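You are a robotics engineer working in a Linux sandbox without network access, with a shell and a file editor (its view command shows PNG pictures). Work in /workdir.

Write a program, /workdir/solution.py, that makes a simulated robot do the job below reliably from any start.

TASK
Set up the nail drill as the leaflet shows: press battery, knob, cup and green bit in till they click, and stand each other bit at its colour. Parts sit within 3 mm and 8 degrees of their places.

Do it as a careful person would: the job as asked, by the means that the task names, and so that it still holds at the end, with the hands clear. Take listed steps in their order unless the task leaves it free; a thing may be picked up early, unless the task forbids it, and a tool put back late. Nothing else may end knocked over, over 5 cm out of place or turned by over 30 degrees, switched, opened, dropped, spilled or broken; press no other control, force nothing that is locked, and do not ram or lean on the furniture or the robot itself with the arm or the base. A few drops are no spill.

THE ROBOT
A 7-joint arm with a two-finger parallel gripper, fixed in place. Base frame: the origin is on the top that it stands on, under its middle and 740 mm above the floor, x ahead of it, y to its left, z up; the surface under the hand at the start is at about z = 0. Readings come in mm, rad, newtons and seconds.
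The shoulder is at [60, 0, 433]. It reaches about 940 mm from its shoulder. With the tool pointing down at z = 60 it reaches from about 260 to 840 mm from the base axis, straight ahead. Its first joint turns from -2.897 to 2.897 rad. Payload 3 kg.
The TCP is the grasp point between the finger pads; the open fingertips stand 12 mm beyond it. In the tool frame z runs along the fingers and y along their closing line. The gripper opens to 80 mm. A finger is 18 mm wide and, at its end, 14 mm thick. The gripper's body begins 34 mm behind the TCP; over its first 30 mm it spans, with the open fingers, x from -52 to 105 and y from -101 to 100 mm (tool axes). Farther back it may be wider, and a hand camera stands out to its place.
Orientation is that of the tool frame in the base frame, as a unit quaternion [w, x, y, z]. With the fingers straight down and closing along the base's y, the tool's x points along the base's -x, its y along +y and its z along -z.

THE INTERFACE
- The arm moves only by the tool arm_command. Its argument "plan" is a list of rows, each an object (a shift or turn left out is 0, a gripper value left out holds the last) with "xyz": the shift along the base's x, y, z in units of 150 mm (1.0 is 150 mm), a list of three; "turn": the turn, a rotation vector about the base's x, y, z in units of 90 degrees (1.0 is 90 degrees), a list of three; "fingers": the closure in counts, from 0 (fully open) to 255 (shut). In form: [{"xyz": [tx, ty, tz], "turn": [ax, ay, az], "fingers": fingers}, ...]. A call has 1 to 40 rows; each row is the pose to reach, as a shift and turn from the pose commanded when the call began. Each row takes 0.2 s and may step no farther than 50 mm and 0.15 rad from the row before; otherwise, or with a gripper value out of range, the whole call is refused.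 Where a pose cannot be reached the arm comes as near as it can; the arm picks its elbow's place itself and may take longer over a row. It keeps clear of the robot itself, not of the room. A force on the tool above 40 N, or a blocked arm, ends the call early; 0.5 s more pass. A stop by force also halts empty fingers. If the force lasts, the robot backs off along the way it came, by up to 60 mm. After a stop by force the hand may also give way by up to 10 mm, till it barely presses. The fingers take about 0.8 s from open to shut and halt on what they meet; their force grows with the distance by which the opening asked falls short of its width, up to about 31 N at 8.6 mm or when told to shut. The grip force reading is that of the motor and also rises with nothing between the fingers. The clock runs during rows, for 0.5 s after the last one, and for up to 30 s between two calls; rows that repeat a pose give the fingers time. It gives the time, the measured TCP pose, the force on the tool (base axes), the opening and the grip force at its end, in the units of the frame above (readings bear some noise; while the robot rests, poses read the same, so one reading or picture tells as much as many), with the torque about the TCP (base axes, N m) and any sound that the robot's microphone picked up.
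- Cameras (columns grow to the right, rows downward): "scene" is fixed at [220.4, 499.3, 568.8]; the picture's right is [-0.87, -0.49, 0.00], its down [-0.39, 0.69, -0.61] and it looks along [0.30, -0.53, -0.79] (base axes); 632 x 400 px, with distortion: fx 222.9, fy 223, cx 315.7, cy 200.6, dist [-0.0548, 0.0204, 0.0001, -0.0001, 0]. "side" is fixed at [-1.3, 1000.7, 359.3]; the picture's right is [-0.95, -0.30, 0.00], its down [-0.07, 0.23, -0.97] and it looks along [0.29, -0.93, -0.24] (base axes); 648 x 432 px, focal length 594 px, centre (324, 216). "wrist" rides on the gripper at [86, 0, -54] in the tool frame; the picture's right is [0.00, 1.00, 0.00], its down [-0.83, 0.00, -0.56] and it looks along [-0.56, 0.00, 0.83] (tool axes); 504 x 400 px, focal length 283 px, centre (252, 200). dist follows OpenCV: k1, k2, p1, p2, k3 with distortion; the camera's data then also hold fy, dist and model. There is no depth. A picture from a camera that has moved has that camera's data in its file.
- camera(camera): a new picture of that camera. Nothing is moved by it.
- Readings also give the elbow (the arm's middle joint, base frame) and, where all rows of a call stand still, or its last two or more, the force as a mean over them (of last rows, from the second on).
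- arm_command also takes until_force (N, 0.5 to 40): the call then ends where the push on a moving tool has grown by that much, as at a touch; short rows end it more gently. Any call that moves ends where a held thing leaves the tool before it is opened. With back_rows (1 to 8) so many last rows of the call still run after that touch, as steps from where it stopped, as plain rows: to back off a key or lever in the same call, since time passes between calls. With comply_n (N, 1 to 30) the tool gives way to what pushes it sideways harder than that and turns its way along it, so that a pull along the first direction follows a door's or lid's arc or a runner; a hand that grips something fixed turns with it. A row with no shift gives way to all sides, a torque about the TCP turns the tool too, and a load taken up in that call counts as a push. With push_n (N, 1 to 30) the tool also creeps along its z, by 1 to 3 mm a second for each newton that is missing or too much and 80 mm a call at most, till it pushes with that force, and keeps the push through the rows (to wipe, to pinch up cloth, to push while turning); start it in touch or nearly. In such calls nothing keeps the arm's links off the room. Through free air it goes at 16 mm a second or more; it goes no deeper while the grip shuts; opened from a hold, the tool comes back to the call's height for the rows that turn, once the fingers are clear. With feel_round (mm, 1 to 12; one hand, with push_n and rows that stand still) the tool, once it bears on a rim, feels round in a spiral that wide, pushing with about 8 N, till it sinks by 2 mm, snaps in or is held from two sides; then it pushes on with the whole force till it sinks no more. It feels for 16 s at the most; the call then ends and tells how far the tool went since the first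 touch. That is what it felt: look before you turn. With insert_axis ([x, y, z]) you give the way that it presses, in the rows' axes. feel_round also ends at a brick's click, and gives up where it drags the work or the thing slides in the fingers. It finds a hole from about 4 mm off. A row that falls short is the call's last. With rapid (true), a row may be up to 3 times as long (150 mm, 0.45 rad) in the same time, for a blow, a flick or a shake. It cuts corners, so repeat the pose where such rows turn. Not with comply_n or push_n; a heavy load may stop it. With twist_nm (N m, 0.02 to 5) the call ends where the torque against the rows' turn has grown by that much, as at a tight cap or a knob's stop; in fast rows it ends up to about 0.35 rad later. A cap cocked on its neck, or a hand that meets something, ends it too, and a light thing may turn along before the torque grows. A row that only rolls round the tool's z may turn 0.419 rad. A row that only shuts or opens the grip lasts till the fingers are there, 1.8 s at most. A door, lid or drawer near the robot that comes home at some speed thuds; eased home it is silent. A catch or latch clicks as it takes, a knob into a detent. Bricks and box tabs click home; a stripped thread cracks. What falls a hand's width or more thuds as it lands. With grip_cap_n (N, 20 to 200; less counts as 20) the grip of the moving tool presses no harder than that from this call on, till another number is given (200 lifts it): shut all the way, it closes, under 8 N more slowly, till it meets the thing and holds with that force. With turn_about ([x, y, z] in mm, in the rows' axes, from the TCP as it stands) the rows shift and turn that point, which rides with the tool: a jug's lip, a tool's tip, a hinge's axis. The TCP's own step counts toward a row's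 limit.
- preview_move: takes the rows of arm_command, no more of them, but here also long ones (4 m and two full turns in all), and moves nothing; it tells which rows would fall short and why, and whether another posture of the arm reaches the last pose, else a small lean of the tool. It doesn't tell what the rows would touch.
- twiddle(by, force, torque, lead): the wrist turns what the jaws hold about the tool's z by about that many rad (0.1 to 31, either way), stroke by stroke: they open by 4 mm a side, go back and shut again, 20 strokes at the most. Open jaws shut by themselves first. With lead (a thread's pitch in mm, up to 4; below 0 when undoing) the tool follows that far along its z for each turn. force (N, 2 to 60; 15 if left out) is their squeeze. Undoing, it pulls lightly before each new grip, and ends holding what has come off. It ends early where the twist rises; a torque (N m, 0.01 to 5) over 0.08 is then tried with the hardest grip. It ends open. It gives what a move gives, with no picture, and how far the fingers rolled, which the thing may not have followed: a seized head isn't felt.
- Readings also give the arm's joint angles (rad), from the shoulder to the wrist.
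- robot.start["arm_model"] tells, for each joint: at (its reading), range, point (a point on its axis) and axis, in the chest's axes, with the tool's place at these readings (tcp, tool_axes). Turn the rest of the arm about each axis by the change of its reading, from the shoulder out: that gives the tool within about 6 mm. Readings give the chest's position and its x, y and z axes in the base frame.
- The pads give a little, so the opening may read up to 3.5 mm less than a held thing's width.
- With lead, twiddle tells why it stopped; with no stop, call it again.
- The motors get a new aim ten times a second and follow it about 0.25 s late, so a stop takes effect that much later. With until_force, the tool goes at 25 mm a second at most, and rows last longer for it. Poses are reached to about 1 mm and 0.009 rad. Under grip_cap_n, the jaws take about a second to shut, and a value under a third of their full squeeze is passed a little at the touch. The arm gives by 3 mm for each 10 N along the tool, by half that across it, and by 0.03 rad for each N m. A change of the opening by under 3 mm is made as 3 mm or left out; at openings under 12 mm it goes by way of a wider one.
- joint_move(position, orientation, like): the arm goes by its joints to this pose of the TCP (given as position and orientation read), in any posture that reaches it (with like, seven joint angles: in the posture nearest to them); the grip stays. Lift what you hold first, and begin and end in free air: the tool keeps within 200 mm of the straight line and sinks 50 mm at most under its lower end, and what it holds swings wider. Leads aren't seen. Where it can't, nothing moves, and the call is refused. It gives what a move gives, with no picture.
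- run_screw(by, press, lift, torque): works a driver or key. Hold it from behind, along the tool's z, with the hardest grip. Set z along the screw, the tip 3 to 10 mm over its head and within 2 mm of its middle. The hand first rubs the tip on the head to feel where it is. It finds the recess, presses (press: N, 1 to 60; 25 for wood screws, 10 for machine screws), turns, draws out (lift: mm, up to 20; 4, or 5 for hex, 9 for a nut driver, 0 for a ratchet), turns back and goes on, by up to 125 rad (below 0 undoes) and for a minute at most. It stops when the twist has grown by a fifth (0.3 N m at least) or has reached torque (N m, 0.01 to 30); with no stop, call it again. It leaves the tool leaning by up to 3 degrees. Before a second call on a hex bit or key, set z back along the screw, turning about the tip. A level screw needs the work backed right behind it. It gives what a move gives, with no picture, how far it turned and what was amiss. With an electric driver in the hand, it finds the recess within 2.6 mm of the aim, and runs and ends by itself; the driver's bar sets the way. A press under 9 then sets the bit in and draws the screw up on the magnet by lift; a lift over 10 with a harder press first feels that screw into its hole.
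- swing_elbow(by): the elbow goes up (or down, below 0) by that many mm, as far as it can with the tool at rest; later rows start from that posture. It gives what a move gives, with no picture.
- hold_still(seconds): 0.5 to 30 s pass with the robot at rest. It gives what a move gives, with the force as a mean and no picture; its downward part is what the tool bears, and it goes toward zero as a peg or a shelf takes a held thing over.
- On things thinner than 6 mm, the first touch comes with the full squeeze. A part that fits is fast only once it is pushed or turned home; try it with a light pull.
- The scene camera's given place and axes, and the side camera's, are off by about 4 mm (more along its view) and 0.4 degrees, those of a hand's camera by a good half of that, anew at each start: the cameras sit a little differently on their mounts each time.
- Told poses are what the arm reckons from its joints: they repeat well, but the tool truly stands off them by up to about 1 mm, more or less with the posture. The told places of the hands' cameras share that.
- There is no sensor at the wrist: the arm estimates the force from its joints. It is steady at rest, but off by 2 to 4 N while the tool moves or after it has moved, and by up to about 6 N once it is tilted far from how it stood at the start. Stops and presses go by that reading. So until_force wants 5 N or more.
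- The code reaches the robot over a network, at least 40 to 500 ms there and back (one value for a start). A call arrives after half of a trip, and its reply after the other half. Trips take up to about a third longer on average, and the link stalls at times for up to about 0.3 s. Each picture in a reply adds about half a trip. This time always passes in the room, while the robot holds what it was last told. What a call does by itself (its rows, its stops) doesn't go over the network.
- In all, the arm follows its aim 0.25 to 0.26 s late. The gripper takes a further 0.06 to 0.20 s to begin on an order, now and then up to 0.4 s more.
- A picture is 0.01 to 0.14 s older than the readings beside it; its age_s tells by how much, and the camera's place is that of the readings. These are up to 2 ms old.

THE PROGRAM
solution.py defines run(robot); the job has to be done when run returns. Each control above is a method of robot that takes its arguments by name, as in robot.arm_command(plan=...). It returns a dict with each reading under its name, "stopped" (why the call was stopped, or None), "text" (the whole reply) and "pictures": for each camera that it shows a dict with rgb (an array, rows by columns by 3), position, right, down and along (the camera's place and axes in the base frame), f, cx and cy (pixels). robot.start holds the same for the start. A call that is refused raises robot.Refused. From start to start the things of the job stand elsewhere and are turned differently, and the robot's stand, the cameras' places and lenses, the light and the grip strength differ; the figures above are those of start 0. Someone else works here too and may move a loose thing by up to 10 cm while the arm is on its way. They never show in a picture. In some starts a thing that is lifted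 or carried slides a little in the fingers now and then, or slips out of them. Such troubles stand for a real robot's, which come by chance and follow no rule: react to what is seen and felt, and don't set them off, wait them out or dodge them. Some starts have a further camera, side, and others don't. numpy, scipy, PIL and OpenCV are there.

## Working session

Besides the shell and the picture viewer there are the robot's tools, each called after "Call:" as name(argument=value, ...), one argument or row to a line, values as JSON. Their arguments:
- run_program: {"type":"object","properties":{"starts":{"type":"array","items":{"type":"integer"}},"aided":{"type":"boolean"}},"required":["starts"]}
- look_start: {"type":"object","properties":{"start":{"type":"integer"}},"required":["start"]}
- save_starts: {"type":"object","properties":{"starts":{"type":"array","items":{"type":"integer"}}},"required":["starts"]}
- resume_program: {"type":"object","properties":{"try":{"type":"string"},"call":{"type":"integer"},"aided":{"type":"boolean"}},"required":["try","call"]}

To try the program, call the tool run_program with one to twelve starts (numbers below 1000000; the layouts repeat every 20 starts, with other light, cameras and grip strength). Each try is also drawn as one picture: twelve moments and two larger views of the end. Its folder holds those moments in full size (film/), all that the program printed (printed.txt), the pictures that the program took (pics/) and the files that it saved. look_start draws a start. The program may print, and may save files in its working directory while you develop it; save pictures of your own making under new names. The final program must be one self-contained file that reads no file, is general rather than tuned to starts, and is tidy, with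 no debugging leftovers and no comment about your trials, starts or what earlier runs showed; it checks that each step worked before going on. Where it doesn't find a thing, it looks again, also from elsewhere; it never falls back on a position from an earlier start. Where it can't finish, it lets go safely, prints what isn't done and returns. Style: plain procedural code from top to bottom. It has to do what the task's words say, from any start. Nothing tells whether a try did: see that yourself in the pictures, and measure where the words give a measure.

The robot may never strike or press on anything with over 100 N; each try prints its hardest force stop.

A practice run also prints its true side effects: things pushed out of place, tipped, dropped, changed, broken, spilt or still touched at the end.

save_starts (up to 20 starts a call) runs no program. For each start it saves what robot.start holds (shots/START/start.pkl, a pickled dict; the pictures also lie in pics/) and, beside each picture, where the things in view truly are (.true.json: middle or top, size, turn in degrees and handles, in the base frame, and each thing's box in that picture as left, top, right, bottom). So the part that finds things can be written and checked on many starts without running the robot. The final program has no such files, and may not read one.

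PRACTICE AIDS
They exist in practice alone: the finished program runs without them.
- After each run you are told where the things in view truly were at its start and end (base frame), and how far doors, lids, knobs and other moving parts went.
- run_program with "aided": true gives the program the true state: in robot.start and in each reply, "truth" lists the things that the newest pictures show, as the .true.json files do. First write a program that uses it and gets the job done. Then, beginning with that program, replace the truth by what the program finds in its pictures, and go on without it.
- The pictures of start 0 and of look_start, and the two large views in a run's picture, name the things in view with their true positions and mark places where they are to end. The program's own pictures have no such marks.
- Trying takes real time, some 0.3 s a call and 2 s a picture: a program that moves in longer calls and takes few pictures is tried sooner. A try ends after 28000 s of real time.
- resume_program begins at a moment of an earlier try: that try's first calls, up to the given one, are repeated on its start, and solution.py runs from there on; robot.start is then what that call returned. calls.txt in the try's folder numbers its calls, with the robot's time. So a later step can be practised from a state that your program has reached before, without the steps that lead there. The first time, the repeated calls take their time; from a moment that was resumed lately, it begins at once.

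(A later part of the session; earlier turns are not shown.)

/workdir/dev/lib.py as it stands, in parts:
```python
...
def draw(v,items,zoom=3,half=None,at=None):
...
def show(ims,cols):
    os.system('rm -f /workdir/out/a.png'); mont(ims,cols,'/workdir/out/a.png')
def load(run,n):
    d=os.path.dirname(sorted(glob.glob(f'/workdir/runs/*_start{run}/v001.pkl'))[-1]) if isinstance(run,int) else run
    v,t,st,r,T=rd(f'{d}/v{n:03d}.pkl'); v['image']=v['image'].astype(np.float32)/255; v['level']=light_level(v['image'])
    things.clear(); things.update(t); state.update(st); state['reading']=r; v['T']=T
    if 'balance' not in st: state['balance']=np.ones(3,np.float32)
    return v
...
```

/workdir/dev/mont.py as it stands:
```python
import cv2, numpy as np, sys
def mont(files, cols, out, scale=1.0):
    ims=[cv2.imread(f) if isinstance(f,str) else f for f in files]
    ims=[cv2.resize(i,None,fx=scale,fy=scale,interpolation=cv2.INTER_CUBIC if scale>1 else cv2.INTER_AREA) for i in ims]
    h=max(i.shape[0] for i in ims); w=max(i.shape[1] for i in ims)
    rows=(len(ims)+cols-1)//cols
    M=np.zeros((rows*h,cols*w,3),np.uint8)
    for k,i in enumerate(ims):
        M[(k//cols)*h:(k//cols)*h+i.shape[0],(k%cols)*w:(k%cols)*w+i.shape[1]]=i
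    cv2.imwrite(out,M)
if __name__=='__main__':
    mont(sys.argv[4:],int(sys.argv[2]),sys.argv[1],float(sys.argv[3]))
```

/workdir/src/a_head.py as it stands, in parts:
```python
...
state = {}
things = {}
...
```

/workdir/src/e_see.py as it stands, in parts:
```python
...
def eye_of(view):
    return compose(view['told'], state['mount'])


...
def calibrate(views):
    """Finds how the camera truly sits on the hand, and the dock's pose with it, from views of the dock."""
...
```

```bash
cd /workdir; cat dev/x_debug.py dev/x_drop.py dev/brief.sh dev/lg.sh dev/sub.py dev/lib.py; ls dev runs; ls runs | tail -3
```

```text
# ---- development wrapper (not part of the final program)
import pickle,time,traceback
np.set_printoptions(suppress=True,linewidth=170,precision=1)
LOG=open('log.txt','w'); COUNT=[0]; TRUTH={}
def log(*a): print(f"{state['reading']['time_s']:.0f}s",*a,file=LOG,flush=True)
NAMES={44:'black',46:'yellow',47:'red',48:'blue',49:'green'}
def tname(t):
    n=t['name']
    if 'polishing' in n: return NAMES[int(t['size'][2])]
    if 'knob' not in n and 'drill' not in n and 'handpiece' not in n: return None
    for k in ('battery','knob','cup','handpiece','dock','leaflet','board'):
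        if k in n: return k
class Spy:
    def __init__(s,r): s.r=r; s.n=0
    def __getattr__(s,k):
        f=getattr(s.r,k)
        if k in('start','Refused'): return f
        def g(**kw):
            s.n+=1
            try: r=f(**kw)
            except s.r.Refused as e: log('  REFUSED',k,e,np.round(kw.get('like',0),2).tolist(),'from',state['reading']['joint angles']); raise
            if k=='camera':
                for t in r.get('truth') or []:
                    if tname(t): TRUTH[tname(t)]=t
            elif r['stopped'] or r.get('heard'): log('  ',k,'call',s.n,'stopped:',r['stopped'],'heard:',r.get('heard'),'F',r['force'],'at',r['position'],'gap',r['finger_gap'])
            return r
        return g
_snapshot=snapshot
def snapshot():
    v=_snapshot(); COUNT[0]+=1; v['n']=COUNT[0]
    w=dict(v,image=(v['image']*255+.5).astype(np.uint8),level=None)
    pickle.dump((w,dict(things),{k:x for k,x in state.items() if k not in('robot','reading')},{k:x for k,x in state['reading'].items() if k!='pictures'},dict(TRUTH)),open(f'v{COUNT[0]:03d}.pkl','wb'))
    return v
def err(name,pose):
    t=TRUTH.get(name)
    if not t: return ''
    c=middle_of(name,pose) if name!='dock' else pose[0]-Z*14
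    return f"err {c-t['centre']} tilt {angle_between(pose[1][:,2],Z):.0f}:{t['tilt']}"
def hold_text():
    h=state['hold']; n=state['held']
    return f"grip@{apply(h,Z*PARTS[n]['grip'])} tip@{h[0]} slant {np.degrees(np.arctan2(-h[1][0,2],-h[1][2,2])):.1f} side {np.degrees(np.arcsin(h[1][1,2])):.1f} gap {gap()} {err(n,compose(tool(),h))}"
def wrap(name,after=None):
    f=globals()[name]
    def g(*a,**k):
        t=time.process_time()
        try: r=f(*a,**k)
        except Exception as e: log(name,a[0] if a and isinstance(a[0],str) else '','RAISED',repr(e),'v',COUNT[0],'call',state['robot'].n); raise
        log(name,a[0] if a and isinstance(a[0],str) else '',f'v{COUNT[0]} c{state["robot"].n} cpu{time.process_time()-t:.0f}',after(r,*a) if after else '')
        return r
    globals()[name]=g
wrap('inspect',lambda r,n,g:(r,err(n,things[n]) if r else g[0]))
wrap('take_stock'); wrap('survey',lambda r:state['azimuths']); wrap('measure_dock',lambda r:f"{state['mount'][0]} {err('dock',things['dock'])}")
wrap('refine',lambda r,n,v:f"{r[0]} {err(n,r)}"); wrap('measure_hold',lambda r,v,*g:hold_text()+(' SLID' if r else ''))
def plan_text(r,n,p=None):
    p=p or things[n]
    if not r or p is not things[n]: return bool(r)
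    h=compose(inverse(r['stance']),p)
    return f"cost {r['cost']:.1f} slant {np.degrees(np.arctan2(-h[1][0,2],-h[1][2,2])):.0f} skew {np.degrees(np.arcsin(h[1][1,2])):.0f} at {r['stance'][0]} open {r['opening']:.0f} q {r['posture']} goal {r['goal'][0]}"
wrap('plan_pick',lambda r,n,p,*a:plan_text(r,n,p)); wrap('plan_drag',lambda r,n:r and f"{r['stance'][0]} z {r['stance'][1][:,2]} shift {r['shift']}"); wrap('drag'); wrap('prepare')
wrap('push_in',lambda r,n,g,rim:f"{r} left {(tool()[0]-g[0])} F {state['reading']['force']} {state['heard']}")
wrap('offset_from_seat',lambda r,n,v:f"{r} {err(n,seat_of(n))}"); wrap('pick'); wrap('place'); wrap('put_down'); wrap('press')
_mh=measure_hold
def measure_hold(v,*g,**k):
    a=state['grasped']; before=f"grasped grip@{apply(a,Z*PARTS[state['held']]['grip'])} tip@{a[0]}"
    if g: log('  ',before)
    _mh(v,*g,**k)
    if a is not state['grasped']: log('   SLID from',before)
_note=note
def note(reply,aim):
    d=np.array(reply['position'])-aim[0]
    if not reply['stopped'] and np.linalg.norm(d)>3 and np.linalg.norm(reply['force'])<7: log('   SHORT',d,'call',state['robot'].n,reply['text'][:200].replace('\n',' '))
    return _note(reply,aim)
_run=run
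def run(robot):
    try: _run(Spy(robot))
    except Exception: traceback.print_exc(file=LOG); print('CRASH',traceback.format_exc()[-600:])
    print('cpu',round(time.process_time()),'pictures',COUNT[0]); LOG.close()

# ---- development only: let each part fall once during its lift
DROPPED=set()
_feel_to=feel_to
def feel_to(pose,step=5.0,force=8):
    name=state['held']
    if name and step==6 and force==12 and name not in DROPPED and name in DROPS:
        DROPPED.add(name); log('FORCED DROP',name)
        glide((0.25*state['aim'][0]+0.75*pose[0],pose[1]),6)
        note(state['robot'].arm_command(plan=[{'fingers':int(255*(1-(gap()+4)/80))}]*4),state['aim'])
        glide(pose,6)
        set_fingers(0)
    _feel_to(pose,step,force)
#!/bin/bash
for s in "$@"; do echo "== $s"; /workdir/dev/lg.sh $s | grep "RAISED\|SHORT\|SLID\|drag\|put_down\|press\|push_in .* False\|(False\|stopped: [^N]\|heard: [^s]" | cut -c1-170; done
#!/bin/bash
# lg.sh START [from-pattern]
d=$(ls -d /workdir/runs/*_start$1 | tail -1)
sed -e 's/stopped: stopped in row \([0-9]*\): the force on the tool changed by as much as was asked; the commanded pose now lies on the row.s line, as far along as the tool got/TOUCH r\1/' -e 's/ heard: None//' -e 's/arm_command //' -e 's/ cpu[0-3] / /' -e 's/  */ /g' -e 's/\[ /[/g' $d/log.txt | grep -v "plan_pick .* True$" | uniq | awk "/${2:-.}/{f=1} f" | cut -c1-190
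def sub(p,*pairs):
    s=open(p).read()
    for a,b in zip(pairs[::2],pairs[1::2]):
        assert s.count(a)==1,(p,a,s.count(a))
        s=s.replace(a,b)
    open(p,'w').write(s)
def between(p,a,b,new):
    s=open(p).read(); i=s.index(a); j=s.index(b,i) if b else len(s); open(p,'w').write(s[:i]+new+s[j:])
import sys,glob,pickle,os,time; sys.path.insert(0,'/workdir/dev')
from mont import mont
for _f in sorted(glob.glob('/workdir/src/*.py')): exec(compile(open(_f).read(),_f,'exec'))
np.set_printoptions(suppress=True,linewidth=170,precision=2)
NAMES={44:'black',46:'yellow',47:'red',48:'blue',49:'green'}
def tname(t):
    n=t['name']
    if 'polishing' in n: return NAMES[int(t['size'][2])]
    if 'knob' not in n and 'drill' not in n and 'handpiece' not in n: return None
    for k in ('battery','knob','cup','handpiece','dock','leaflet','board'):
        if k in n: return k
def rdir(s): return sorted(glob.glob(f'/workdir/runs/*_start{s}'))[0]
def truths(r,T=None):
    T={} if T is None else T
    for t in r['truth']:
        n=tname(t)
        if not n: continue
        c=np.array(t['centre'],float); yaw=np.radians(t['yaw'])
        if n=='board': n='first board' if np.arctan2(c[1],c[0])>0.15 else 'second board'
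        if n=='leaflet': p=compose(upright(c[0],c[1],0,yaw+np.pi/2),upright(-96.5,0,0))
        elif n in PARTS: p=upright(c[0],c[1],t['foot_top_z'][0],yaw)
        else: p=upright(c[0],c[1],40 if n=='dock' else 20,yaw)
        T[n]=dict(t,pose=p)
    return T
def rd(f): return pickle.load(open(f,'rb'))
STARTS=[100,101,110,114,103,107,109,112,115,116,117,119]
class FakeRobot:
    def camera(self,camera): return self.r
state.update(robot=FakeRobot(),mount=upright(0,0,0),balance=np.ones(3,np.float32),walls=[],held=None,heard='',doubted=[],brought=set(),missed=[])
def view_of(f):
    r=rd(f); state['robot'].r=r; state['reading']=r['reading']; v=snapshot(); v['r']=r; v['name']=os.path.basename(f); return v
def quick_balance(views):
    im=np.vstack([v['image'][::4,::4].reshape(-1,3) for v in views])+1e-3; m=(im[:,1]>im[:,0]*1.04)&(im[:,1]>im[:,2])&(im[:,1]>.25)&(im[:,0]>im[:,1]*.6)
    L=np.log(im[m]); state['balance']=(np.exp(-np.median(L-L[:,1:2],0))*(0.87,1,0.93)).astype(np.float32)
def draw(v,items,zoom=3,half=None,at=None):
    im=cv2.cvtColor((np.clip(v['image']*state['balance'],0,1)**0.8*255).astype(np.uint8),cv2.COLOR_RGB2BGR)
    if half:
        c=project(v,at if at is not None else apply(items[0][1],Z*size_of(items[0][0])[2]/2)).round().astype(int); o=c-half
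        im=cv2.warpAffine(im,np.float32([[1,0,-o[0]],[0,1,-o[1]]]),(2*half,2*half))
    else: o=np.zeros(2)
    im=cv2.resize(im,None,fx=zoom,fy=zoom,interpolation=cv2.INTER_CUBIC)
    for name,pose in items:
        for colour,P,u,n in outline(name,pose,v,solids(v,name)):
            d,c=nearest_edges(v,colour,u,n,2); s=c*np.exp(-.5*(d/1.2)**2)
            for a,b in zip(u,s):
                x,y=((a-o+.5)*zoom).astype(int); cv2.rectangle(im,(x,y),(x+(zoom>2),y+(zoom>2)),(0,255,0) if b>.3 else (255,0,255),-1)
    return im
def first_truths(s):
    T={}
    for t in [dict(truth=json.load(open(f'/workdir/shots/{s%20}/pics/000_{c}.true.json'))['things']) for c in ('scene','wrist')]+[rd(f) for f in sorted(glob.glob(rdir(s)+'/*.pkl'),key=lambda f:-rd(f)['reading']['time_s'])]: truths(t,T)
    return T
import json
def world(s):
    t,st=rd(f'/workdir/out/world{s}.pkl'); things.clear(); things.update(t); state.update(st)
def show(ims,cols):
    os.system('rm -f /workdir/out/a.png'); mont(ims,cols,'/workdir/out/a.png')
def load(run,n):
    d=os.path.dirname(sorted(glob.glob(f'/workdir/runs/*_start{run}/v001.pkl'))[-1]) if isinstance(run,int) else run
    v,t,st,r,T=rd(f'{d}/v{n:03d}.pkl'); v['image']=v['image'].astype(np.float32)/255; v['level']=light_level(v['image'])
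    things.clear(); things.update(t); state.update(st); state['reading']=r; v['T']=T
    if 'balance' not in st: state['balance']=np.ones(3,np.float32)
    return v
def plan_map(title='',extra=(),S=0.42):
    im=np.full((int(1100*S),int(1600*S),3),255,np.uint8)
    px=lambda P:np.c_[(850-P[:,1])*S,(900-P[:,0])*S].astype(np.int32)
    G=grid(np.arange(-200,900,8.),np.arange(-750,850,8.),[0]); 
    for p in px(G[inside_mat(G)>0]): cv2.circle(im,tuple(p),2,(215,235,215),-1)
    for b in STAND[:3]: cv2.polylines(im,[cv2.convexHull(px(apply(b[:2],grid([-1,1],[-1,1],[-1,1])*b[2])))],True,(90,90,90),1)
    C=dict(green=(0,160,0),red=(0,0,255),blue=(255,0,0),yellow=(0,200,220),cup=(180,100,255),handpiece=(0,120,255))
    for n,p in list(things.items())+list(extra):
        P=apply(p,corners_of(n)) if n!='leaflet' else apply(blocks_of(n,p)[0][:2],grid([-1,1],[-1,1],[-1,1])*blocks_of(n,p)[0][2])
        h=cv2.convexHull(px(P))
        if n in PARTS: cv2.fillConvexPoly(im,h,C.get(n,(0,0,0))); cv2.circle(im,tuple(px(p[0][None])[0]),2,(0,0,0),-1)
        else: cv2.polylines(im,[h],True,(40,120,180) if 'board' in n else (0,0,0),1)
    for n,at in RINGS.items(): cv2.circle(im,tuple(px(apply(things['dock'],[(*at,0)]))[0]),3,C.get(n,(0,0,0)),1)
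    cv2.putText(im,title,(4,20),0,.7,(0,0,200),2)
    return im
def stacked(poses): return np.array([p for p, _ in poses]), np.array([r for _, r in poses])
def slant_of(h): return np.degrees(np.arctan2(-h[1][0,2],-h[1][2,2]))
dev:
ba0.py
ba1.py
base.py
brief.sh
build.sh
col.py
kin.py
lg.sh
lib.py
mont.py
pk.py
resume.sh
sub.py
t1.py
t10.py
t11.py
t12.py
t13.py
t14.py
t15.py
t16.py
t17.py
t18.py
t19.py
t2.py
t20.py
t21.py
t22.py
t23.py
t24.py
t25.py
t26.py
t27.py
t28.py
t29.py
t3.py
t30.py
t31.py
t32.py
t33.py
t34.py
t35.py
t36.py
t37.py
t38.py
t4.py
t5.py
t6.py
t7.py
t8.py
t9.py
v.py
x_collect.py
x_common.py
x_debug.py
x_drop.py
x_mech.py
x_probe.py
x_prof.py
x_refuse.py
x_s1.py
x_stuck.py
x_survey.py
x_test.py

runs:
002_start1
003_start0
004_start0
005_start0
006_start0
006_start4
006_start8
007_start2
008_start0
008_start2
009_start100
009_start101
009_start110
009_start114
010_start103
010_start107
010_start109
010_start112
010_start115
010_start116
010_start117
010_start119
011_start202
011_start205
012_start205
013_start208
013_start225
014_start225
015_start225
016_start225
017_start221
017_start228
017_start234
017_start245
018_start217
018_start219
018_start230
018_start246
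019_start217
020_start217
021_start237
021_start250
022_start260
022_start262
022_start263
022_start264
022_start267
022_start269
022_start271
022_start272
022_start273
022_start275
022_start276
022_start278
023_start260
024_start295
025_start295
026_start295
027_start295
028_start295
029_start280
029_start281
029_start284
029_start285
029_start288
029_start294
029_start296
029_start315
030_start315
031_start315
032_start302
032_start304
032_start306
032_start310
032_start304
032_start306
032_start310
```

```bash
cd /workdir; dev/lg.sh 310 | grep -v "plan_pick.*False\|REFUSED" | grep -n "" | sed -n 1,400p | grep -v "refine\|grasped grip" | cut -c1-175 | tail -130
```

```text
191:982s measure_hold v146 c590 grip@[-3.5 0.1 9. ] tip@[27.6 2.6 25.9] slant 61.5 side -4.1 gap 11.1 err [1.7 0.3 -0.5] tilt 0:4
192:984s call 592 TOUCH r4 F [5.2, -0.7, -0.6] at [327.1, -48.4, 75.8] gap 11.1
193:988s push_in black v146 c594 False left [0.2 -0.6 17.6] F [4.5, -0.7, 7.7] 
194:989s measure_hold v147 c596 grip@[-3.4 0.1 9.2] tip@[27.8 2.6 25.9] slant 61.8 side -4.0 gap 11.1 err [1.9 0.2 -1.7] tilt 0:4
195:991s call 598 TOUCH r5 F [5.9, -2.6, -1.0] at [329.8, -44.8, 74.7] gap 11.1
196:1005s call 611 stopped: stopped in row 2: the force on the tool passed its limit at 40 N (the readings are from after the stop); the commanded pose is now the measured one
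197:1007s call 613 stopped: stopped in row 2: the force on the tool passed its limit at 40 N (the readings are from after the stop); the commanded pose is now the measured one
198:1010s call 616 stopped: stopped in row 1: the force on the tool passed its limit at 40 N (the readings are from after the stop); the commanded pose is now the measured one
199:1012s call 618 stopped: stopped in row 2: the force on the tool passed its limit at 40 N (the readings are from after the stop); the commanded pose is now the measured one
200:1016s push_in black v147 c620 True left [0.9 -0.5 1.9] F [2.4, -6.5, 16.1] 
201:1016s offset_from_seat black v148 c621 1.8939626708422495 err [-1.4 -0.9 -1.6] tilt 0:1
202:1022s offset_from_seat black v149 c625 0.2016785146766793 err [-1.4 -0.9 -0.6] tilt 0:0
203:1022s place black v149 c625 cpu6 
204:1022s plan_pick red v149 c625 cost 1.1 slant 15 skew -0 at [201. -268.4 49. ] open 24 q [-0.9 0.3 -0.1 2.8 0.2 0.3 -3.2] goal [353.5 -54.5 21.4]
205:1022s prepare red v149 c625 
209:1044s FORCED DROP red
210:1050s pick red RAISED Failed('the red slipped out of the fingers') v 152 call 642
211:1068s survey v158 c657 [50, 15, -20, -55, -90, -125]
212:1085s inspect red v160 c664 cpu5 (True, 'err [-0.2 -0.1 0.2] tilt 86:84')
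213:1085s take_stock v160 c664 cpu8 
214:1085s plan_pick red v160 c664 cost 14.3 slant -67 skew -0 at [199.1 -310.3 34.9] open 24 q [-1. 0.4 -0.1 2.6 2.1 0.3 -2.8] goal [353.5 -54.5 21.4]
215:1085s plan_pick red v160 c664 cpu26 cost 8.3 slant -97 skew -0 at [201.1 -310.9 34.3] open 24 q [-0.9 0.4 -0.2 2.7 -0.3 0.2 -0.5] goal [161.1 -574.5 1.9]
219:1124s call 673 TOUCH r6 F [1.0, -1.2, 1.1] at [201.4, -311.5, 34.3] gap 23.9
221:1132s measure_hold v164 c678 grip@[-1.7 0.2 10.3] tip@[-42.5 0.7 6.1] slant -95.9 side -0.8 gap 9.0 err [0.1 -0.7 -0.3] tilt 84:83
222:1132s pick red v164 c678 
223:1143s call 684 TOUCH r10 F [0.6, 1.2, 3.5] at [187.0, -543.2, 14.7] gap 9.0
224:1162s inspect red v166 c694 (True, 'err [-0.2 -0.8 -0.3] tilt 86:85')
225:1162s put_down v166 c694 cpu5 
226:1162s plan_pick red v166 c694 cost 7.4 slant 37 skew 0 at [190. -540.2 15.9] open 24 q [-0. 1.3 -0.8 2.3 0.3 -0. -1.6] goal [353.5 -54.5 21.4]
227:1162s prepare red v166 c694 cpu50 
231:1185s call 708 TOUCH r8 F [6.5, 0.1, -0.6] at [189.7, -539.9, 15.4] gap 24.9
233:1193s measure_hold v170 c713 grip@[-7.1 -0.4 10.5] tip@[18. -1.5 42.9] slant 37.8 side 1.4 gap 9.1 err [-0.4 -0.6 -0.8] tilt 86:85
234:1193s pick red v170 c713 
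236:1210s measure_hold v171 c719 grip@[-6.6 0.3 11.1] tip@[19.1 -0.4 43. ] slant 38.8 side 0.9 gap 9.1 err [-0.8 -1.3 -0.5] tilt 1:1
238:1213s measure_hold v172 c721 grip@[-6.8 0.2 10.9] tip@[18.4 -0.1 43.2] slant 38.0 side 0.4 gap 9.1 err [-0.2 -1.6 -0.6] tilt 1:2
240:1215s measure_hold v173 c723 grip@[-6.6 -0.2 11.1] tip@[19.1 -0.8 43.1] slant 38.8 side 0.9 gap 9.1 err [-0.1 -1. -0.2] tilt 1:1
241:1218s call 726 TOUCH r6 F [3.4, -0.4, -2.4] at [363.4, -45.5, 83.8] gap 9.1
242:1239s push_in red v173 c745 True left [-0.6 -0.2 -0.3] F [1.4, -1.0, 6.6] 
243:1239s offset_from_seat red v174 c746 -0.2705250423110712 err [0.1 -0.4 -0.1] tilt 0:3
244:1245s offset_from_seat red v175 c750 0.24303201625551552 err [1.1 -0.4 -1.1] tilt 0:0
245:1245s place red v175 c750 cpu9 
246:1245s plan_pick yellow v175 c750 cost 0.6 slant -0 skew -0 at [114.7 -293.7 45.2] open 24 q [-0.9 0.4 -0.2 2.8 1.3 0.1 1. ] goal [419. -58.2 21.4]
247:1245s prepare yellow v175 c750 
251:1272s FORCED DROP yellow
252:1278s pick yellow RAISED Failed('the yellow slipped out of the fingers') v 178 call 769
253:1292s survey v184 c782 [50, 15, -20, -55, -90, -125]
254:1310s inspect yellow v186 c791 cpu4 (True, 'err [0.3 0.1 -1. ] tilt 6:6')
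255:1310s take_stock v186 c791 cpu6 
256:1310s prepare blue v186 c791 cpu54 
257:1310s plan_pick yellow v186 c791 cost 0.5 slant 0 skew 0 at [113.4 -294.6 45.1] open 24 q [-0.9 0.4 -0.3 2.8 1.1 0.2 -2.4] goal [419. -58.2 21.4]
258:1310s prepare yellow v186 c791 
263:1360s measure_hold v190 c805 grip@[0.4 -0.6 3.3] tip@[-0.3 -0.4 40.3] slant -1.0 side -0.2 gap 9.1 err [-0.9 -0.6 -0.5] tilt 7:6
264:1360s pick yellow v190 c805 
265:1360s joint_move call 806 stopped: the held thing left the tool; the commanded pose is now the measured one F [0.2, 0.7, 0.6] at [207.2, -337.2, 148.7] gap 0.0
266:1364s place yellow RAISED Failed('the yellow slipped out of the fingers') v 190 call 806
267:1382s survey v196 c821 [50, 15, -20, -55, -90, -125]
268:1409s inspect yellow v198 c829 cpu7 (True, 'err [-0.5 -0.9 -0.1] tilt 90:90')
269:1409s take_stock v198 c829 cpu14 
270:1409s plan_pick yellow v198 c829 cpu15 cost 8.6 slant -98 skew -0 at [308. -375.8 14.3] open 24 q [-1.1 0.6 0.2 2.5 0.5 -0. 1.8] goal [177. -528.1 4.9]
274:1453s call 840 TOUCH r8 F [-0.6, 1.6, 3.7] at [308.2, -376.6, 14.0] gap 23.9
276:1461s measure_hold v202 c845 grip@[-1.1 -0.5 9.3] tip@[-37.8 -0.2 5.1] slant -96.5 side -0.5 gap 8.5 err [0.3 -0.4 0.2] tilt 89:89
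277:1461s pick yellow v202 c845 
278:1470s call 849 TOUCH r8 F [0.4, 1.7, 2.8] at [204.3, -503.1, 15.2] gap 8.5
279:1488s inspect yellow v204 c859 (True, 'err [-0. -0.6 -0.1] tilt 90:90')
280:1488s put_down v204 c859 cpu4 
281:1488s plan_pick yellow v204 c859 cost 9.9 slant 45 skew -0 at [206.5 -501.1 16. ] open 24 q [-0. 1.2 -0.8 2.3 0.1 0.1 -1.4] goal [419. -58.2 21.4]
282:1488s prepare yellow v204 c859 cpu46 
286:1507s call 871 TOUCH r7 F [3.1, -0.7, 0.7] at [206.4, -501.1, 15.4] gap 24.5
287:1512s call 875 stopped: stopped in row 7: the held thing left the tool; the commanded pose is now the measured one F [4.1, -1.4, -1.4] at [226.2, -484.7, 49.0] gap 0.0
288:1514s pick yellow RAISED Failed('the yellow slipped out of the fingers') v 207 call 875
289:1538s survey v213 c891 cpu4 [50, 15, -20, -55, -90, -125]
290:1558s inspect yellow v215 c899 cpu4 (True, 'err [-1.1 -0.7 -0.1] tilt 90:90')
291:1558s take_stock v215 c899 cpu13 
292:1558s plan_pick yellow v215 c899 cost 10.8 slant 45 skew 0 at [181.1 -493.1 16. ] open 24 q [-0. 1.2 -0.8 2.4 0.1 -0.2 -1.5] goal [419. -58.2 21.4]
293:1558s prepare yellow v215 c899 
297:1576s call 910 TOUCH r8 F [3.5, 1.0, -1.7] at [182.3, -492.4, 15.4] gap 23.9
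299:1584s measure_hold v219 c915 grip@[-6.7 -0.3 9.7] tip@[18. -0. 37.3] slant 41.8 side -0.5 gap 8.7 err [0.6 -0.2 -1.3] tilt 87:90
300:1584s pick yellow v219 c915 
302:1598s measure_hold v220 c922 grip@[-5.8 -0.1 10.8] tip@[19.9 0.5 37.4] slant 44.0 side -0.9 gap 8.7 err [0.1 -0.6 -1.4] tilt 2:3
304:1601s measure_hold v221 c924 grip@[-5.7 -0.4 10.7] tip@[20. 0.2 37.2] slant 44.2 side -0.8 gap 8.7 err [0.8 -1.5 -1. ] tilt 0:1
306:1603s measure_hold v222 c926 grip@[-5.9 0. 10.7] tip@[19.6 0.5 37.5] slant 43.6 side -0.7 gap 8.7 err [1. -0.7 -0.2] tilt 1:1
307:1606s call 929 TOUCH r6 F [4.0, -1.5, 1.3] at [419.2, -47.2, 78.2] gap 8.7
308:1626s push_in yellow v222 c948 True left [0.1 -0.1 0.2] F [2.2, -0.4, 11.1] 
309:1626s offset_from_seat yellow v223 c949 -0.09840904777664505 err [-0.1 -0.5 -0.8] tilt 0:1
310:1632s offset_from_seat yellow v224 c953 0.2576840609766151 err [0.9 -0.5 -0.8] tilt 0:0
311:1632s place yellow v224 c953 cpu5 
312:1632s prepare blue v224 c953 cpu55 
313:1632s plan_drag blue v224 c953 [139.2 -139.9 44. ] z [-0.1 0.7 -0.7] shift [33.8 9.1 0. ]
315:1676s call 961 TOUCH r6 F [-1.8, 2.7, 1.8] at [139.0, -141.7, 53.9] gap 5.5
316:1696s inspect blue v227 c970 cpu5 (True, 'err [0.2 0.4 0.2] tilt 31:30')
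317:1696s drag blue v227 c970 cpu10 
318:1696s plan_drag blue v227 c970 [139.6 -135. 44.4] z [-0.2 0.6 -0.8] shift [33.8 9.1 0. ]
320:1725s call 978 TOUCH r5 F [-1.3, 0.9, 3.1] at [139.2, -135.3, 51.9] gap 5.5
321:1744s inspect blue v230 c987 (True, 'err [0.2 0. 0.5] tilt 29:30')
322:1744s drag blue v230 c987 cpu8 
323:1744s plan_drag blue v230 c987 [141.3 -132.5 44.3] z [-0.4 0.6 -0.7] shift [33.8 9.1 0. ]
325:1773s drag blue RAISED Failed('the blue is not where it was') v 231 call 993
326:1773s prepare blue RAISED Failed('the blue is not where it was') v 231 call 993
327:1789s survey v237 c1006 [50, 15, -20, -55, -90, -125]
328:1809s inspect blue v239 c1013 cpu5 (True, 'err [0.4 -0.2 0.3] tilt 30:30')
329:1809s take_stock v239 c1013 cpu11 
330:1809s plan_pick blue v239 c1013 cpu12 cost 9.9 slant -76 skew -4 at [140.4 -128.1 38.7] open 26 q [-1.3 0.5 0.3 2.7 -0.4 0.9 0. ] goal [142.1 -289.9 30.6]
334:1858s call 1025 TOUCH r5 F [1.0, 0.8, 3.6] at [140.2, -128.2, 38.2] gap 26.5
335:1864s FORCED DROP blue
336:1869s pick blue RAISED Failed('the blue slipped out of the fingers') v 242 call 1032
337:1869s prepare blue RAISED Failed('the blue slipped out of the fingers') v 242 call 1032
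338:1885s survey v248 c1045 [50, 15, -20, -55, -90, -125]
339:1899s inspect blue v250 c1052 cpu4 (True, 'err [1.2 0.1 -0.1] tilt 100:101')
340:1899s take_stock v250 c1052 cpu7 
341:1899s plan_pick blue v250 c1052 cost 15.0 slant 101 skew 19 at [211.6 -79.3 13.2] open 29 q [-1.1 0.5 0.2 2.8 -2.6 0.2 -1.6] goal [150. -275.9 30.6]
345:1955s call 1066 TOUCH r7 F [1.1, -0.6, 1.9] at [211.6, -79.7, 12.5] gap 30.0
347:1963s measure_hold v254 c1071 grip@[0.4 0.1 8.7] tip@[32.7 -3.3 2.8] slant 100.2 side 5.9 gap 10.8 err [1.4 -0.7 0. ] tilt 100:100
349:1963s pick blue v254 c1071 cpu8 
350:1992s call 1092 TOUCH r10 F [2.3, 1.8, 0.8] at [175.6, -296.3, 36.5] gap 10.6
351:2014s inspect blue v256 c1103 cpu4 (True, 'err [0.5 -0.1 -0.6] tilt 100:101')
352:2014s put_down v256 c1103 cpu13 
353:2014s plan_pick blue v256 c1103 cost 14.0 slant 45 skew 0 at [178.4 -302.4 35. ] open 26 q [-1. 0.8 -0.1 2. -0.2 1.3 -0.1] goal [387. -56.6 21.4]
354:2014s prepare blue v256 c1103 cpu67 
358:2033s call 1116 TOUCH r6 F [-0.4, 0.2, 1.4] at [177.7, -302.9, 34.8] gap 26.7
360:2041s measure_hold v260 c1121 grip@[-7.3 0.4 9.3] tip@[16.3 0. 32.3] slant 45.6 side 0.6 gap 10.4 err [-0. 0.4 1.1] tilt 100:101
361:2041s pick blue v260 c1121 
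363:2058s measure_hold v261 c1128 grip@[-6.8 0.4 10.1] tip@[17.6 0.5 32.4] slant 47.5 side -0.1 gap 10.4 err [0.3 0.9 -0.4] tilt 2:1
365:2060s measure_hold v262 c1130 grip@[-6.4 0.6 10.6] tip@[18.3 0.7 32.5] slant 48.3 side -0.2 gap 10.4 err [1. 0.5 -0.4] tilt 1:0
367:2062s measure_hold v263 c1132 grip@[-6.5 0.3 10.4] tip@[18. 0.3 32.5] slant 48.1 side -0.1 gap 10.4 err [0.9 0.4 -0.8] tilt 0:2
368:2065s call 1135 TOUCH r5 F [4.2, 0.0, 1.3] at [386.4, -44.2, 73.4] gap 10.4
369:2082s push_in blue v263 c1154 True left [0. 0.3 -0.3] F [5.6, -1.4, 9.4] 
370:2082s offset_from_seat blue v264 c1155 -0.22031139363602392 err [1. 0.5 -0.4] tilt 0:0
371:2088s offset_from_seat blue v265 c1159 -0.5812888185508989 err [1. -0.5 -0.4] tilt 0:0
372:2088s place blue v265 c1159 cpu4 
374:2100s measure_dock v267 c1166 [1.2 -1.5 -4.7] err [0.7 -0.5 -0.2] tilt 0:0
```

```bash
cd /workdir; dev/lg.sh 310 | grep -v "plan_pick.*False\|REFUSED" | grep -n "" | sed -n 165,200p | cut -c1-190; echo; dev/lg.sh 306 | grep -v "plan_pick.*False\|REFUSED" | grep -v "grasped grip" | cut -c1-175 | tail -70
```

```text
165:873s refine black v128 c518 [149.5 -209. 4.1] err [0.5 0. -0.9] tilt 0:0
166:875s refine black v129 c520 [149.4 -208.9 4.1] err [0.4 0. -0.9] tilt 0:0
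167:877s refine black v130 c522 [149.4 -208.9 4.1] err [0.4 0.1 -0.9] tilt 0:0
168:882s FORCED DROP black
169:888s pick black RAISED Failed('the black slipped out of the fingers') v 130 call 529
170:913s survey v136 c546 [50, 15, -20, -55, -90, -125]
171:930s inspect black v138 c554 cpu5 (True, 'err [0.3 0. -0.8] tilt 83:82')
172:930s take_stock v138 c554 cpu10 
173:930s plan_pick black v138 c554 cost 8.6 slant 52 skew -0 at [173.1 -219.9 35.6] open 27 q [-0.9 0.4 -0.1 2.7 -0.4 0.5 -0.1] goal [321.6 -53. 21.6]
174:930s prepare black v138 c554 
175:939s refine black v139 c559 [139.5 -203. 20.7] err [-0.1 0.1 -1.3] tilt 82:82
176:942s refine black v140 c561 [139.2 -203.8 20.8] err [-0.2 -0.3 -1. ] tilt 82:82
177:944s refine black v141 c563 [139.4 -203.6 21.1] err [-0.1 -0.1 -0.4] tilt 81:82
178:945s call 565 TOUCH r6 F [0.6, -1.0, 0.5] at [173.1, -219.9, 35.4] gap 27.0
179:953s grasped grip@[-3.4 0. 9.1] tip@[24. 0. 31.7]
180:953s measure_hold v142 c570 grip@[-3.4 0.6 9.3] tip@[24.1 1.3 31.7] slant 50.7 side -1.1 gap 11.1 err [-0.2 -0.5 -0.3] tilt 81:82
181:953s pick black v142 c570 
182:969s refine dock v143 c578 [367.7 -91.2 39.4] err [0.7 -0.2 -0.6] tilt 0:0
183:969s measure_hold v143 c578 grip@[-3.3 0. 9.2] tip@[28. 2.4 25.9] slant 62.0 side -3.8 gap 11.1 err [2.3 1.1 -1.2] tilt 12:8
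184:969s SLID from grasped grip@[-3.4 0. 9.1] tip@[24. 0. 31.7]
185:972s refine dock v144 c580 [367.7 -91.2 39.4] err [0.7 -0.2 -0.6] tilt 0:0
186:972s measure_hold v144 c580 grip@[-3.3 0.1 9.4] tip@[27.9 2.6 26. ] slant 61.9 side -4.0 gap 11.1 err [1.2 0.3 -0.7] tilt 0:4
187:973s refine dock v145 c582 [367.7 -91.2 39.4] err [0.7 -0.2 -0.6] tilt 0:0
188:973s measure_hold v145 c582 grip@[-3.5 0. 9.1] tip@[27.7 2.6 25.9] slant 61.7 side -4.1 gap 11.1 err [1.6 0.4 -1.3] tilt 0:4
189:976s call 585 TOUCH r5 F [4.6, 0.4, 0.1] at [328.7, -45.8, 75.7] gap 11.1
190:981s push_in black v145 c588 False left [0.3 0.5 17.4] F [4.2, 0.7, 11.6] 
191:982s measure_hold v146 c590 grip@[-3.5 0.1 9. ] tip@[27.6 2.6 25.9] slant 61.5 side -4.1 gap 11.1 err [1.7 0.3 -0.5] tilt 0:4
192:984s call 592 TOUCH r4 F [5.2, -0.7, -0.6] at [327.1, -48.4, 75.8] gap 11.1
193:988s push_in black v146 c594 False left [0.2 -0.6 17.6] F [4.5, -0.7, 7.7] 
194:989s measure_hold v147 c596 grip@[-3.4 0.1 9.2] tip@[27.8 2.6 25.9] slant 61.8 side -4.0 gap 11.1 err [1.9 0.2 -1.7] tilt 0:4
195:991s call 598 TOUCH r5 F [5.9, -2.6, -1.0] at [329.8, -44.8, 74.7] gap 11.1
196:1005s call 611 stopped: stopped in row 2: the force on the tool passed its limit at 40 N (the readings are from after the stop); the commanded pose is now the measured one F [5.5, 0.0, -
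197:1007s call 613 stopped: stopped in row 2: the force on the tool passed its limit at 40 N (the readings are from after the stop); the commanded pose is now the measured one F [5.4, -1.5, 
198:1010s call 616 stopped: stopped in row 1: the force on the tool passed its limit at 40 N (the readings are from after the stop); the commanded pose is now the measured one F [3.2, -0.2, 
199:1012s call 618 stopped: stopped in row 2: the force on the tool passed its limit at 40 N (the readings are from after the stop); the commanded pose is now the measured one F [4.2, -4.1, 
200:1016s push_in black v147 c620 True left [0.9 -0.5 1.9] F [2.4, -6.5, 16.1] 

563s pick cup v83 c346 
579s refine dock v84 c354 [309.9 123.1 37.4] err [-2.1 0.1 -2.6] tilt 0:0
579s measure_hold v84 c354 grip@[-5.4 0.1 14.9] tip@[21.4 0.4 34.2] slant 54.3 side -0.5 gap 27.7 err [-1.7 0.3 -2.6] tilt 3:4
581s refine dock v85 c356 [309.9 123.1 37.5] err [-2.1 0.1 -2.5] tilt 0:0
581s measure_hold v85 c356 grip@[-5.4 0.2 14.7] tip@[21.5 0.5 33.9] slant 54.5 side -0.5 gap 27.7 err [-1.9 1. -1.8] tilt 0:1
586s place cup RAISED Failed('the dock is not where it was') v 86 call 359
607s survey v92 c376 [50, 15, -20, -55, -90, 85]
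620s refine dock v94 c382 [311.6 122.6 37.1] err [-0.4 -0.4 -2.9] tilt 0:0
620s measure_dock v94 c382 [-0.8 -0.9 0.2] err [-0.4 -0.4 -2.9] tilt 0:0
620s take_stock v94 c382 cpu8 
632s call 389 TOUCH r10 F [2.0, 1.3, 2.3] at [465.9, -318.2, 29.1] gap 27.5
654s inspect cup v96 c401 cpu6 (True, 'err [-0.2 -0.1 -4.4] tilt 89:91')
654s put_down v96 c401 cpu8 
654s plan_pick cup v96 c401 cost 10.0 slant 45 skew -0 at [466.3 -318.3 16.1] open 44 q [0.6 1.2 -0.9 2.4 -0.1 -0.1 -1.3] goal [251.5 125. 25.1]
654s prepare cup v96 c401 
667s refine cup v97 c407 [465. -355.2 12. ] err [-0.2 -1.3 -3.2] tilt 91:91
670s refine cup v98 c409 [464.9 -355.2 11.9] err [-0.3 -1.3 -3.2] tilt 90:91
671s refine cup v99 c411 [464.7 -355.2 11.5] err [-0.4 -1.3 -3.4] tilt 90:91
678s measure_hold v100 c416 grip@[-0.6 -0.1 5.5] tip@[23.8 0.1 27.6] slant 47.8 side -0.3 gap 28.3 err [-0.6 -1.8 -2.8] tilt 92:91
678s pick cup v100 c416 
691s refine dock v101 c423 [311.3 122. 37.4] err [-0.7 -1. -2.6] tilt 0:0
691s measure_hold v101 c423 grip@[-0.4 0.3 5.7] tip@[23.7 0.4 28.2] slant 46.9 side -0.0 gap 28.3 err [-0.2 -1.9 -2.7] tilt 1:2
694s refine dock v102 c425 [311.4 122.2 37.4] err [-0.6 -0.8 -2.6] tilt 0:0
694s measure_hold v102 c425 grip@[-0.6 0.5 5.2] tip@[23.5 0.6 27.7] slant 46.9 side -0.1 gap 28.3 err [-0.7 -2.2 -2.9] tilt 0:1
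696s refine dock v103 c427 [311.3 122.1 37.4] err [-0.7 -0.9 -2.6] tilt 0:0
696s measure_hold v103 c427 grip@[-0.3 0.7 5.6] tip@[23.8 0.7 28.2] slant 46.9 side -0.1 gap 28.3 err [-0.6 -2.1 -2.6] tilt 0:1
699s call 430 TOUCH r8 F [3.3, 2.2, 2.4] at [252.5, 128.3, 70.2] gap 28.3
707s call 439 stopped: None heard: snap F [3.5, 2.4, 7.6] at [252.3, 128.4, 62.9] gap 28.3
708s push_in cup v103 c439 True left [-0.1 -0.3 0.9] F [3.5, 2.4, 7.6] snap
713s offset_from_seat cup v104 c443 0.8519320378511317 err [-0.8 -1.5 -3.7] tilt 0:1
713s place cup v104 c443 cpu6 
713s plan_pick handpiece v104 c443 cost 1.6 slant 7 skew 0 at [312.4 318.2 86.3] open 34 q [0.8 0.3 -0. 2.7 -0.5 -0. 0.5] goal [251.2 124.5 41.4]
713s prepare handpiece v104 c443 
729s refine handpiece v105 c451 [312.6 320.6 2. ] err [0.4 1.2 -2.2] tilt 1:0
731s refine handpiece v106 c453 [312.6 320.6 0.9] err [0.8 1.6 -3.3] tilt 0:0
733s refine handpiece v107 c455 [312.4 320.2 1.3] err [0.6 1.2 -2.8] tilt 0:0
738s FORCED DROP handpiece
744s pick handpiece RAISED Failed('the handpiece slipped out of the fingers') v 107 call 462
762s survey v113 c477 [50, 15, -20, -55, -90, 85]
790s inspect handpiece v115 c484 cpu6 (False, array([306.7, 316.9, 26.9]))
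801s inspect handpiece v117 c489 cpu6 (False, array([295.7, 294.8, 126.5]))
801s take_stock v117 c489 cpu30 
828s survey v123 c504 cpu4 [50, 15, -20, -55, -90, 85]
851s inspect handpiece v125 c510 cpu5 (False, array([310.5, 316. , 21.9]))
873s inspect handpiece v129 c521 cpu9 (True, 'err [0.1 -0.3 0.1] tilt 94:90')
873s take_stock v129 c521 cpu33 
873s plan_pick handpiece v129 c521 cost 9.6 slant 75 skew 0 at [372.1 366.7 35.2] open 34 q [0.8 0.6 0. 2.1 0.1 0.7 0.1] goal [251.2 124.5 41.4]
873s prepare handpiece v129 c521 
884s refine handpiece v130 c526 [307.8 317. 32.5] err [0.2 -0.7 -0.5] tilt 93:90
887s refine handpiece v131 c528 [308.1 316.9 30.6] err [0.5 -0.8 -1.6] tilt 92:90
889s refine handpiece v132 c530 [307.9 316.8 30. ] err [0.4 -0.8 -1.8] tilt 92:90
895s measure_hold v133 c535 grip@[-1.8 -0.5 7.9] tip@[74.2 -1.3 32.7] slant 71.9 side 0.5 gap 17.3 err [0.3 -0.9 -2.5] tilt 91:90
895s pick handpiece v133 c535 
902s joint_move call 538 stopped: the held thing left the tool; the commanded pose is now the measured one heard: thud F [2.3, 2.3, 1.1] at [253.3, 352.5, 297.4] gap 0.0
904s place handpiece RAISED Failed('the handpiece slipped out of the fingers') v 133 call 538
923s survey v139 c553 [50, 15, -20, -55, -90, 85]
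923s take_stock v139 c553 cpu9 
953s survey v145 c568 cpu6 [50, 15, -20, -55, -90, 85]
953s take_stock v145 c568 cpu14 
977s survey v151 c582 [50, 15, -20, -55, -90, 85]
977s take_stock v151 c582 cpu5 
998s survey v157 c596 [50, 15, -20, -55, -90, 85]
998s take_stock v157 c596 cpu6 
1020s survey v163 c610 [50, 15, -20, -55, -90, 85]
1035s inspect handpiece v165 c614 (False, array([323.5, 194. , 3.9]))
1046s inspect handpiece v167 c620 (False, array([311.4, 272.3, 73.2]))
1046s take_stock v167 c620 cpu13 
1076s survey v173 c639 cpu7 [50, 15, -20, -55, -90, 85]
1090s inspect handpiece v175 c644 (False, array([303.4, 388.1, 129.6]))
1090s take_stock v175 c644 cpu17 
```

```bash
cd /workdir; for d in runs/022_* runs/029_* runs/032_*; do echo -n "$d "; grep -m1 "measure_dock" $d/log.txt | cut -c1-140; done; dev/lg.sh 306 | head -30
```

```text
runs/022_start260 78s measure_dock  v11 c28 cpu6 [ 0.7 -1.8 -0.2] err [ 0.8 -0.2 -0.8] tilt 0:0
runs/022_start262 76s measure_dock  v11 c29 cpu5 [-1.7  0.2  1.8] err [-0.2 -0.3 -0.1] tilt 0:0
runs/022_start263 80s measure_dock  v10 c27 cpu5 [ 1.8  1.1 -4.7] err [0.3 0.4 0.2] tilt 0:0
runs/022_start264 74s measure_dock  v11 c30 cpu6 [ 0.4 -0.6 -1.5] err [ 0.6 -0.3 -0.7] tilt 0:0
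runs/022_start267 79s measure_dock  v11 c31 cpu7 [ 0.1  2.  -0.4] err [-0.8 -0.3 -0.4] tilt 0:0
runs/022_start269 69s measure_dock  v11 c27 cpu5 [ 0.8  0.6 -1. ] err [-1.  -0.4 -0. ] tilt 0:0
runs/022_start271 65s measure_dock  v11 c29 cpu6 [-1.2  1.3  0.1] err [ 0.4 -0.4 -0.6] tilt 0:0
runs/022_start272 76s measure_dock  v11 c28 cpu6 [ 1.8 -0.1 -3.6] err [ 0.5 -0.4 -0.7] tilt 0:0
runs/022_start273 78s measure_dock  v12 c32 cpu8 [-1.8  1.1 -1.2] err [-0.6 -0.1 -0.6] tilt 0:0
runs/022_start275 82s measure_dock  v12 c32 cpu8 [ 0.7 -1.1  2.2] err [ 0.7  0.5 -0.8] tilt 0:0
runs/022_start276 74s measure_dock  v12 c30 cpu6 [-0.1  1.2 -2.6] err [-0.9  0.2 -0.2] tilt 0:0
runs/022_start278 78s measure_dock  v10 c26 cpu5 [1.5 0.4 2.8] err [ 0. -0. -0.] tilt 0:0
runs/029_start280 78s measure_dock  v11 c33 cpu7 [-1. -0. -3.] err [ 0.2  0.2 -0.2] tilt 0:0
runs/029_start281 69s measure_dock  v11 c30 cpu7 [-1.2  1.3 -6.1] err [-0.7 -0.5 -0.6] tilt 0:0
runs/029_start284 87s measure_dock  v11 c34 cpu7 [ 2.6 -0.1 -4. ] err [ 0.4 -0.3 -1.5] tilt 0:0
runs/029_start285 81s measure_dock  v11 c34 cpu10 [ 2.1 -1.7 -4.6] err [-0.2  0.3 -0.1] tilt 0:0
runs/029_start288 73s measure_dock  v11 c32 cpu5 [ 3.4 -0.1  2.8] err [ 0.3  0.1 -0.5] tilt 0:0
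runs/029_start294 87s measure_dock  v11 c37 cpu10 [ 0.7  1.  -1.1] err [-0.   0.1 -0.5] tilt 0:0
runs/029_start296 98s measure_dock  v12 c43 cpu12 [0.2 2.6 1. ] err [-0.4  0.9  0.8] tilt 0:0
runs/029_start315 89s measure_dock  v12 c38 cpu9 [0.5 0.5 1.9] err [ 1.1 -0.6 -0.8] tilt 0:0
runs/032_start302 77s measure_dock  v11 c31 cpu5 [-0.2  0.3  3.6] err [ 0.4 -1.3 -0. ] tilt 0:0
runs/032_start304 87s measure_dock  v11 c38 cpu9 [-1.1  0.3 -3.6] err [-0.  -0.6 -0.9] tilt 0:0
runs/032_start306 83s measure_dock  v12 c39 cpu4 [-0.8 -0.9  0.2] err [-0.6 -0.1 -3.1] tilt 0:0
runs/032_start310 76s measure_dock  v12 c35 cpu5 [ 1.2 -1.5 -4.7] err [ 0.3 -0.3 -0.3] tilt 0:0
25s survey v6 c19 [50, 15, -20, -55, -90, 85]
83s refine dock v12 c39 [311.4 122.9 36.9] err [-0.6 -0.1 -3.1] tilt 0:0
83s measure_dock v12 c39 cpu4 [-0.8 -0.9 0.2] err [-0.6 -0.1 -3.1] tilt 0:0
96s inspect handpiece v14 c46 (True, 'err [0.8 -0.3 -1.8] tilt 0:0')
109s inspect cup v16 c53 cpu4 (True, 'err [0.8 -0.5 -0.2] tilt 90:90')
121s inspect battery v18 c60 cpu4 (True, 'err [-0.7 -0.4 -1.2] tilt 0:0')
135s inspect knob v20 c68 cpu5 (True, 'err [0.1 0.1 -1.9] tilt 0:0')
154s inspect green v22 c78 cpu7 (True, 'err [-0.8 -0.7 -1.2] tilt 0:0')
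163s inspect red v24 c83 (True, 'err [0.5 1. -1.8] tilt 2:3')
172s inspect blue v26 c88 (True, 'err [0.5 -0.3 -1.1] tilt 0:0')
185s inspect yellow v28 c96 cpu5 (True, 'err [1. 0.3 -1. ] tilt 3:3')
206s inspect black v30 c107 cpu5 (True, 'err [-1.2 0.2 -0.8] tilt 0:0')
206s take_stock v30 c107 cpu94 
206s plan_pick battery v30 c107 cost 0.7 slant 0 skew 0 at [188.4 383.6 70.9] open 35 q [1.2 0.3 0. 2.7 -0. 0.1 -0.7] goal [353.7 80.1 10.9]
206s prepare battery v30 c107 
219s refine battery v31 c113 [189.5 383.6 18. ] err [0.5 -0.4 -2.1] tilt 0:0
221s refine battery v32 c115 [189.3 384.1 17.1] err [0.3 0.1 -3. ] tilt 0:0
223s refine battery v33 c117 [189.4 384.1 17.2] err [0.4 0. -2.9] tilt 0:0
227s FORCED DROP battery
233s pick battery RAISED Failed('the battery slipped out of the fingers') v 33 call 124
253s survey v39 c139 [50, 15, -20, -55, -90, 85]
265s inspect battery v41 c146 cpu4 (True, 'err [0.3 -0.4 -2.3] tilt 0:0')
265s take_stock v41 c146 cpu9 
265s plan_pick battery v41 c146 cost 1.2 slant 0 skew 0 at [190.3 383.6 69.8] open 35 q [1.2 0.3 -0. 2.7 0. 0.1 -0.7] goal [353.7 80.1 10.9]
265s prepare battery v41 c146 
272s refine battery v42 c150 [189.8 384.1 17.5] err [-0.2 0.1 -2.7] tilt 0:0
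274s refine battery v43 c152 [189.7 384.6 16.8] err [-0.4 0.6 -3.4] tilt 0:0
276s refine battery v44 c154 [189.8 384.2 17.2] err [-0.2 0.2 -2.9] tilt 0:0
282s grasped grip@[-0.2 0. 4.7] tip@[-0.1 -0. 52.7]
282s measure_hold v45 c159 grip@[-0.2 -0.2 4.9] tip@[-1. -0.2 52.9] slant -1.0 side -0.1 gap 20.6 err [-0.3 0.4 -3.3] tilt 1:0
```

```bash
cd /workdir; cat > dev/t40.py <<'E'
exec(open('/workdir/dev/lib.py').read())
s=306
vs=[load(s,n) for n in range(7,13)]
d0=things['dock']; print('before',d0[0], state['mount'][0])
T=vs[-1]['T']['dock']; print(T)
calibrate(vs); print(things['dock'][0],state['mount'][0],np.degrees(Rotation.from_matrix(state['mount'][1]).as_rotvec()))
for v in vs: print(eye_of(v)[0], eye_of(v)[1][:,2])
show([draw(v,[('dock',things['dock'])],zoom=1) for v in vs],3)
E
python dev/t40.py
```

```text
before [314.36 123.08  36.42] [0. 0. 0.]
{'name': 'nail drill dock', 'centre': [312.0, 123.0, 26.0], 'size': [170.0, 110.0, 51.0], 'yaw': 156.0, 'tilt': 0, 'foot_top_z': [0.0, 51.0]}
[311.37 122.84  36.87] [-0.81 -0.94  0.18] [-0.1   0.24 -0.11]
[281.7  140.22 222.46] [ 0.17 -0.09 -0.98]
[351.71   8.31 186.17] [-0.19  0.6  -0.78]
[442.18 138.38 176.72] [-0.67 -0.08 -0.74]
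[336.67 281.05 196.65] [-0.1  -0.7  -0.71]
[193.29 176.65 204.56] [ 0.57 -0.25 -0.79]
[257.81  19.42 191.2 ] [ 0.29  0.53 -0.79]
```

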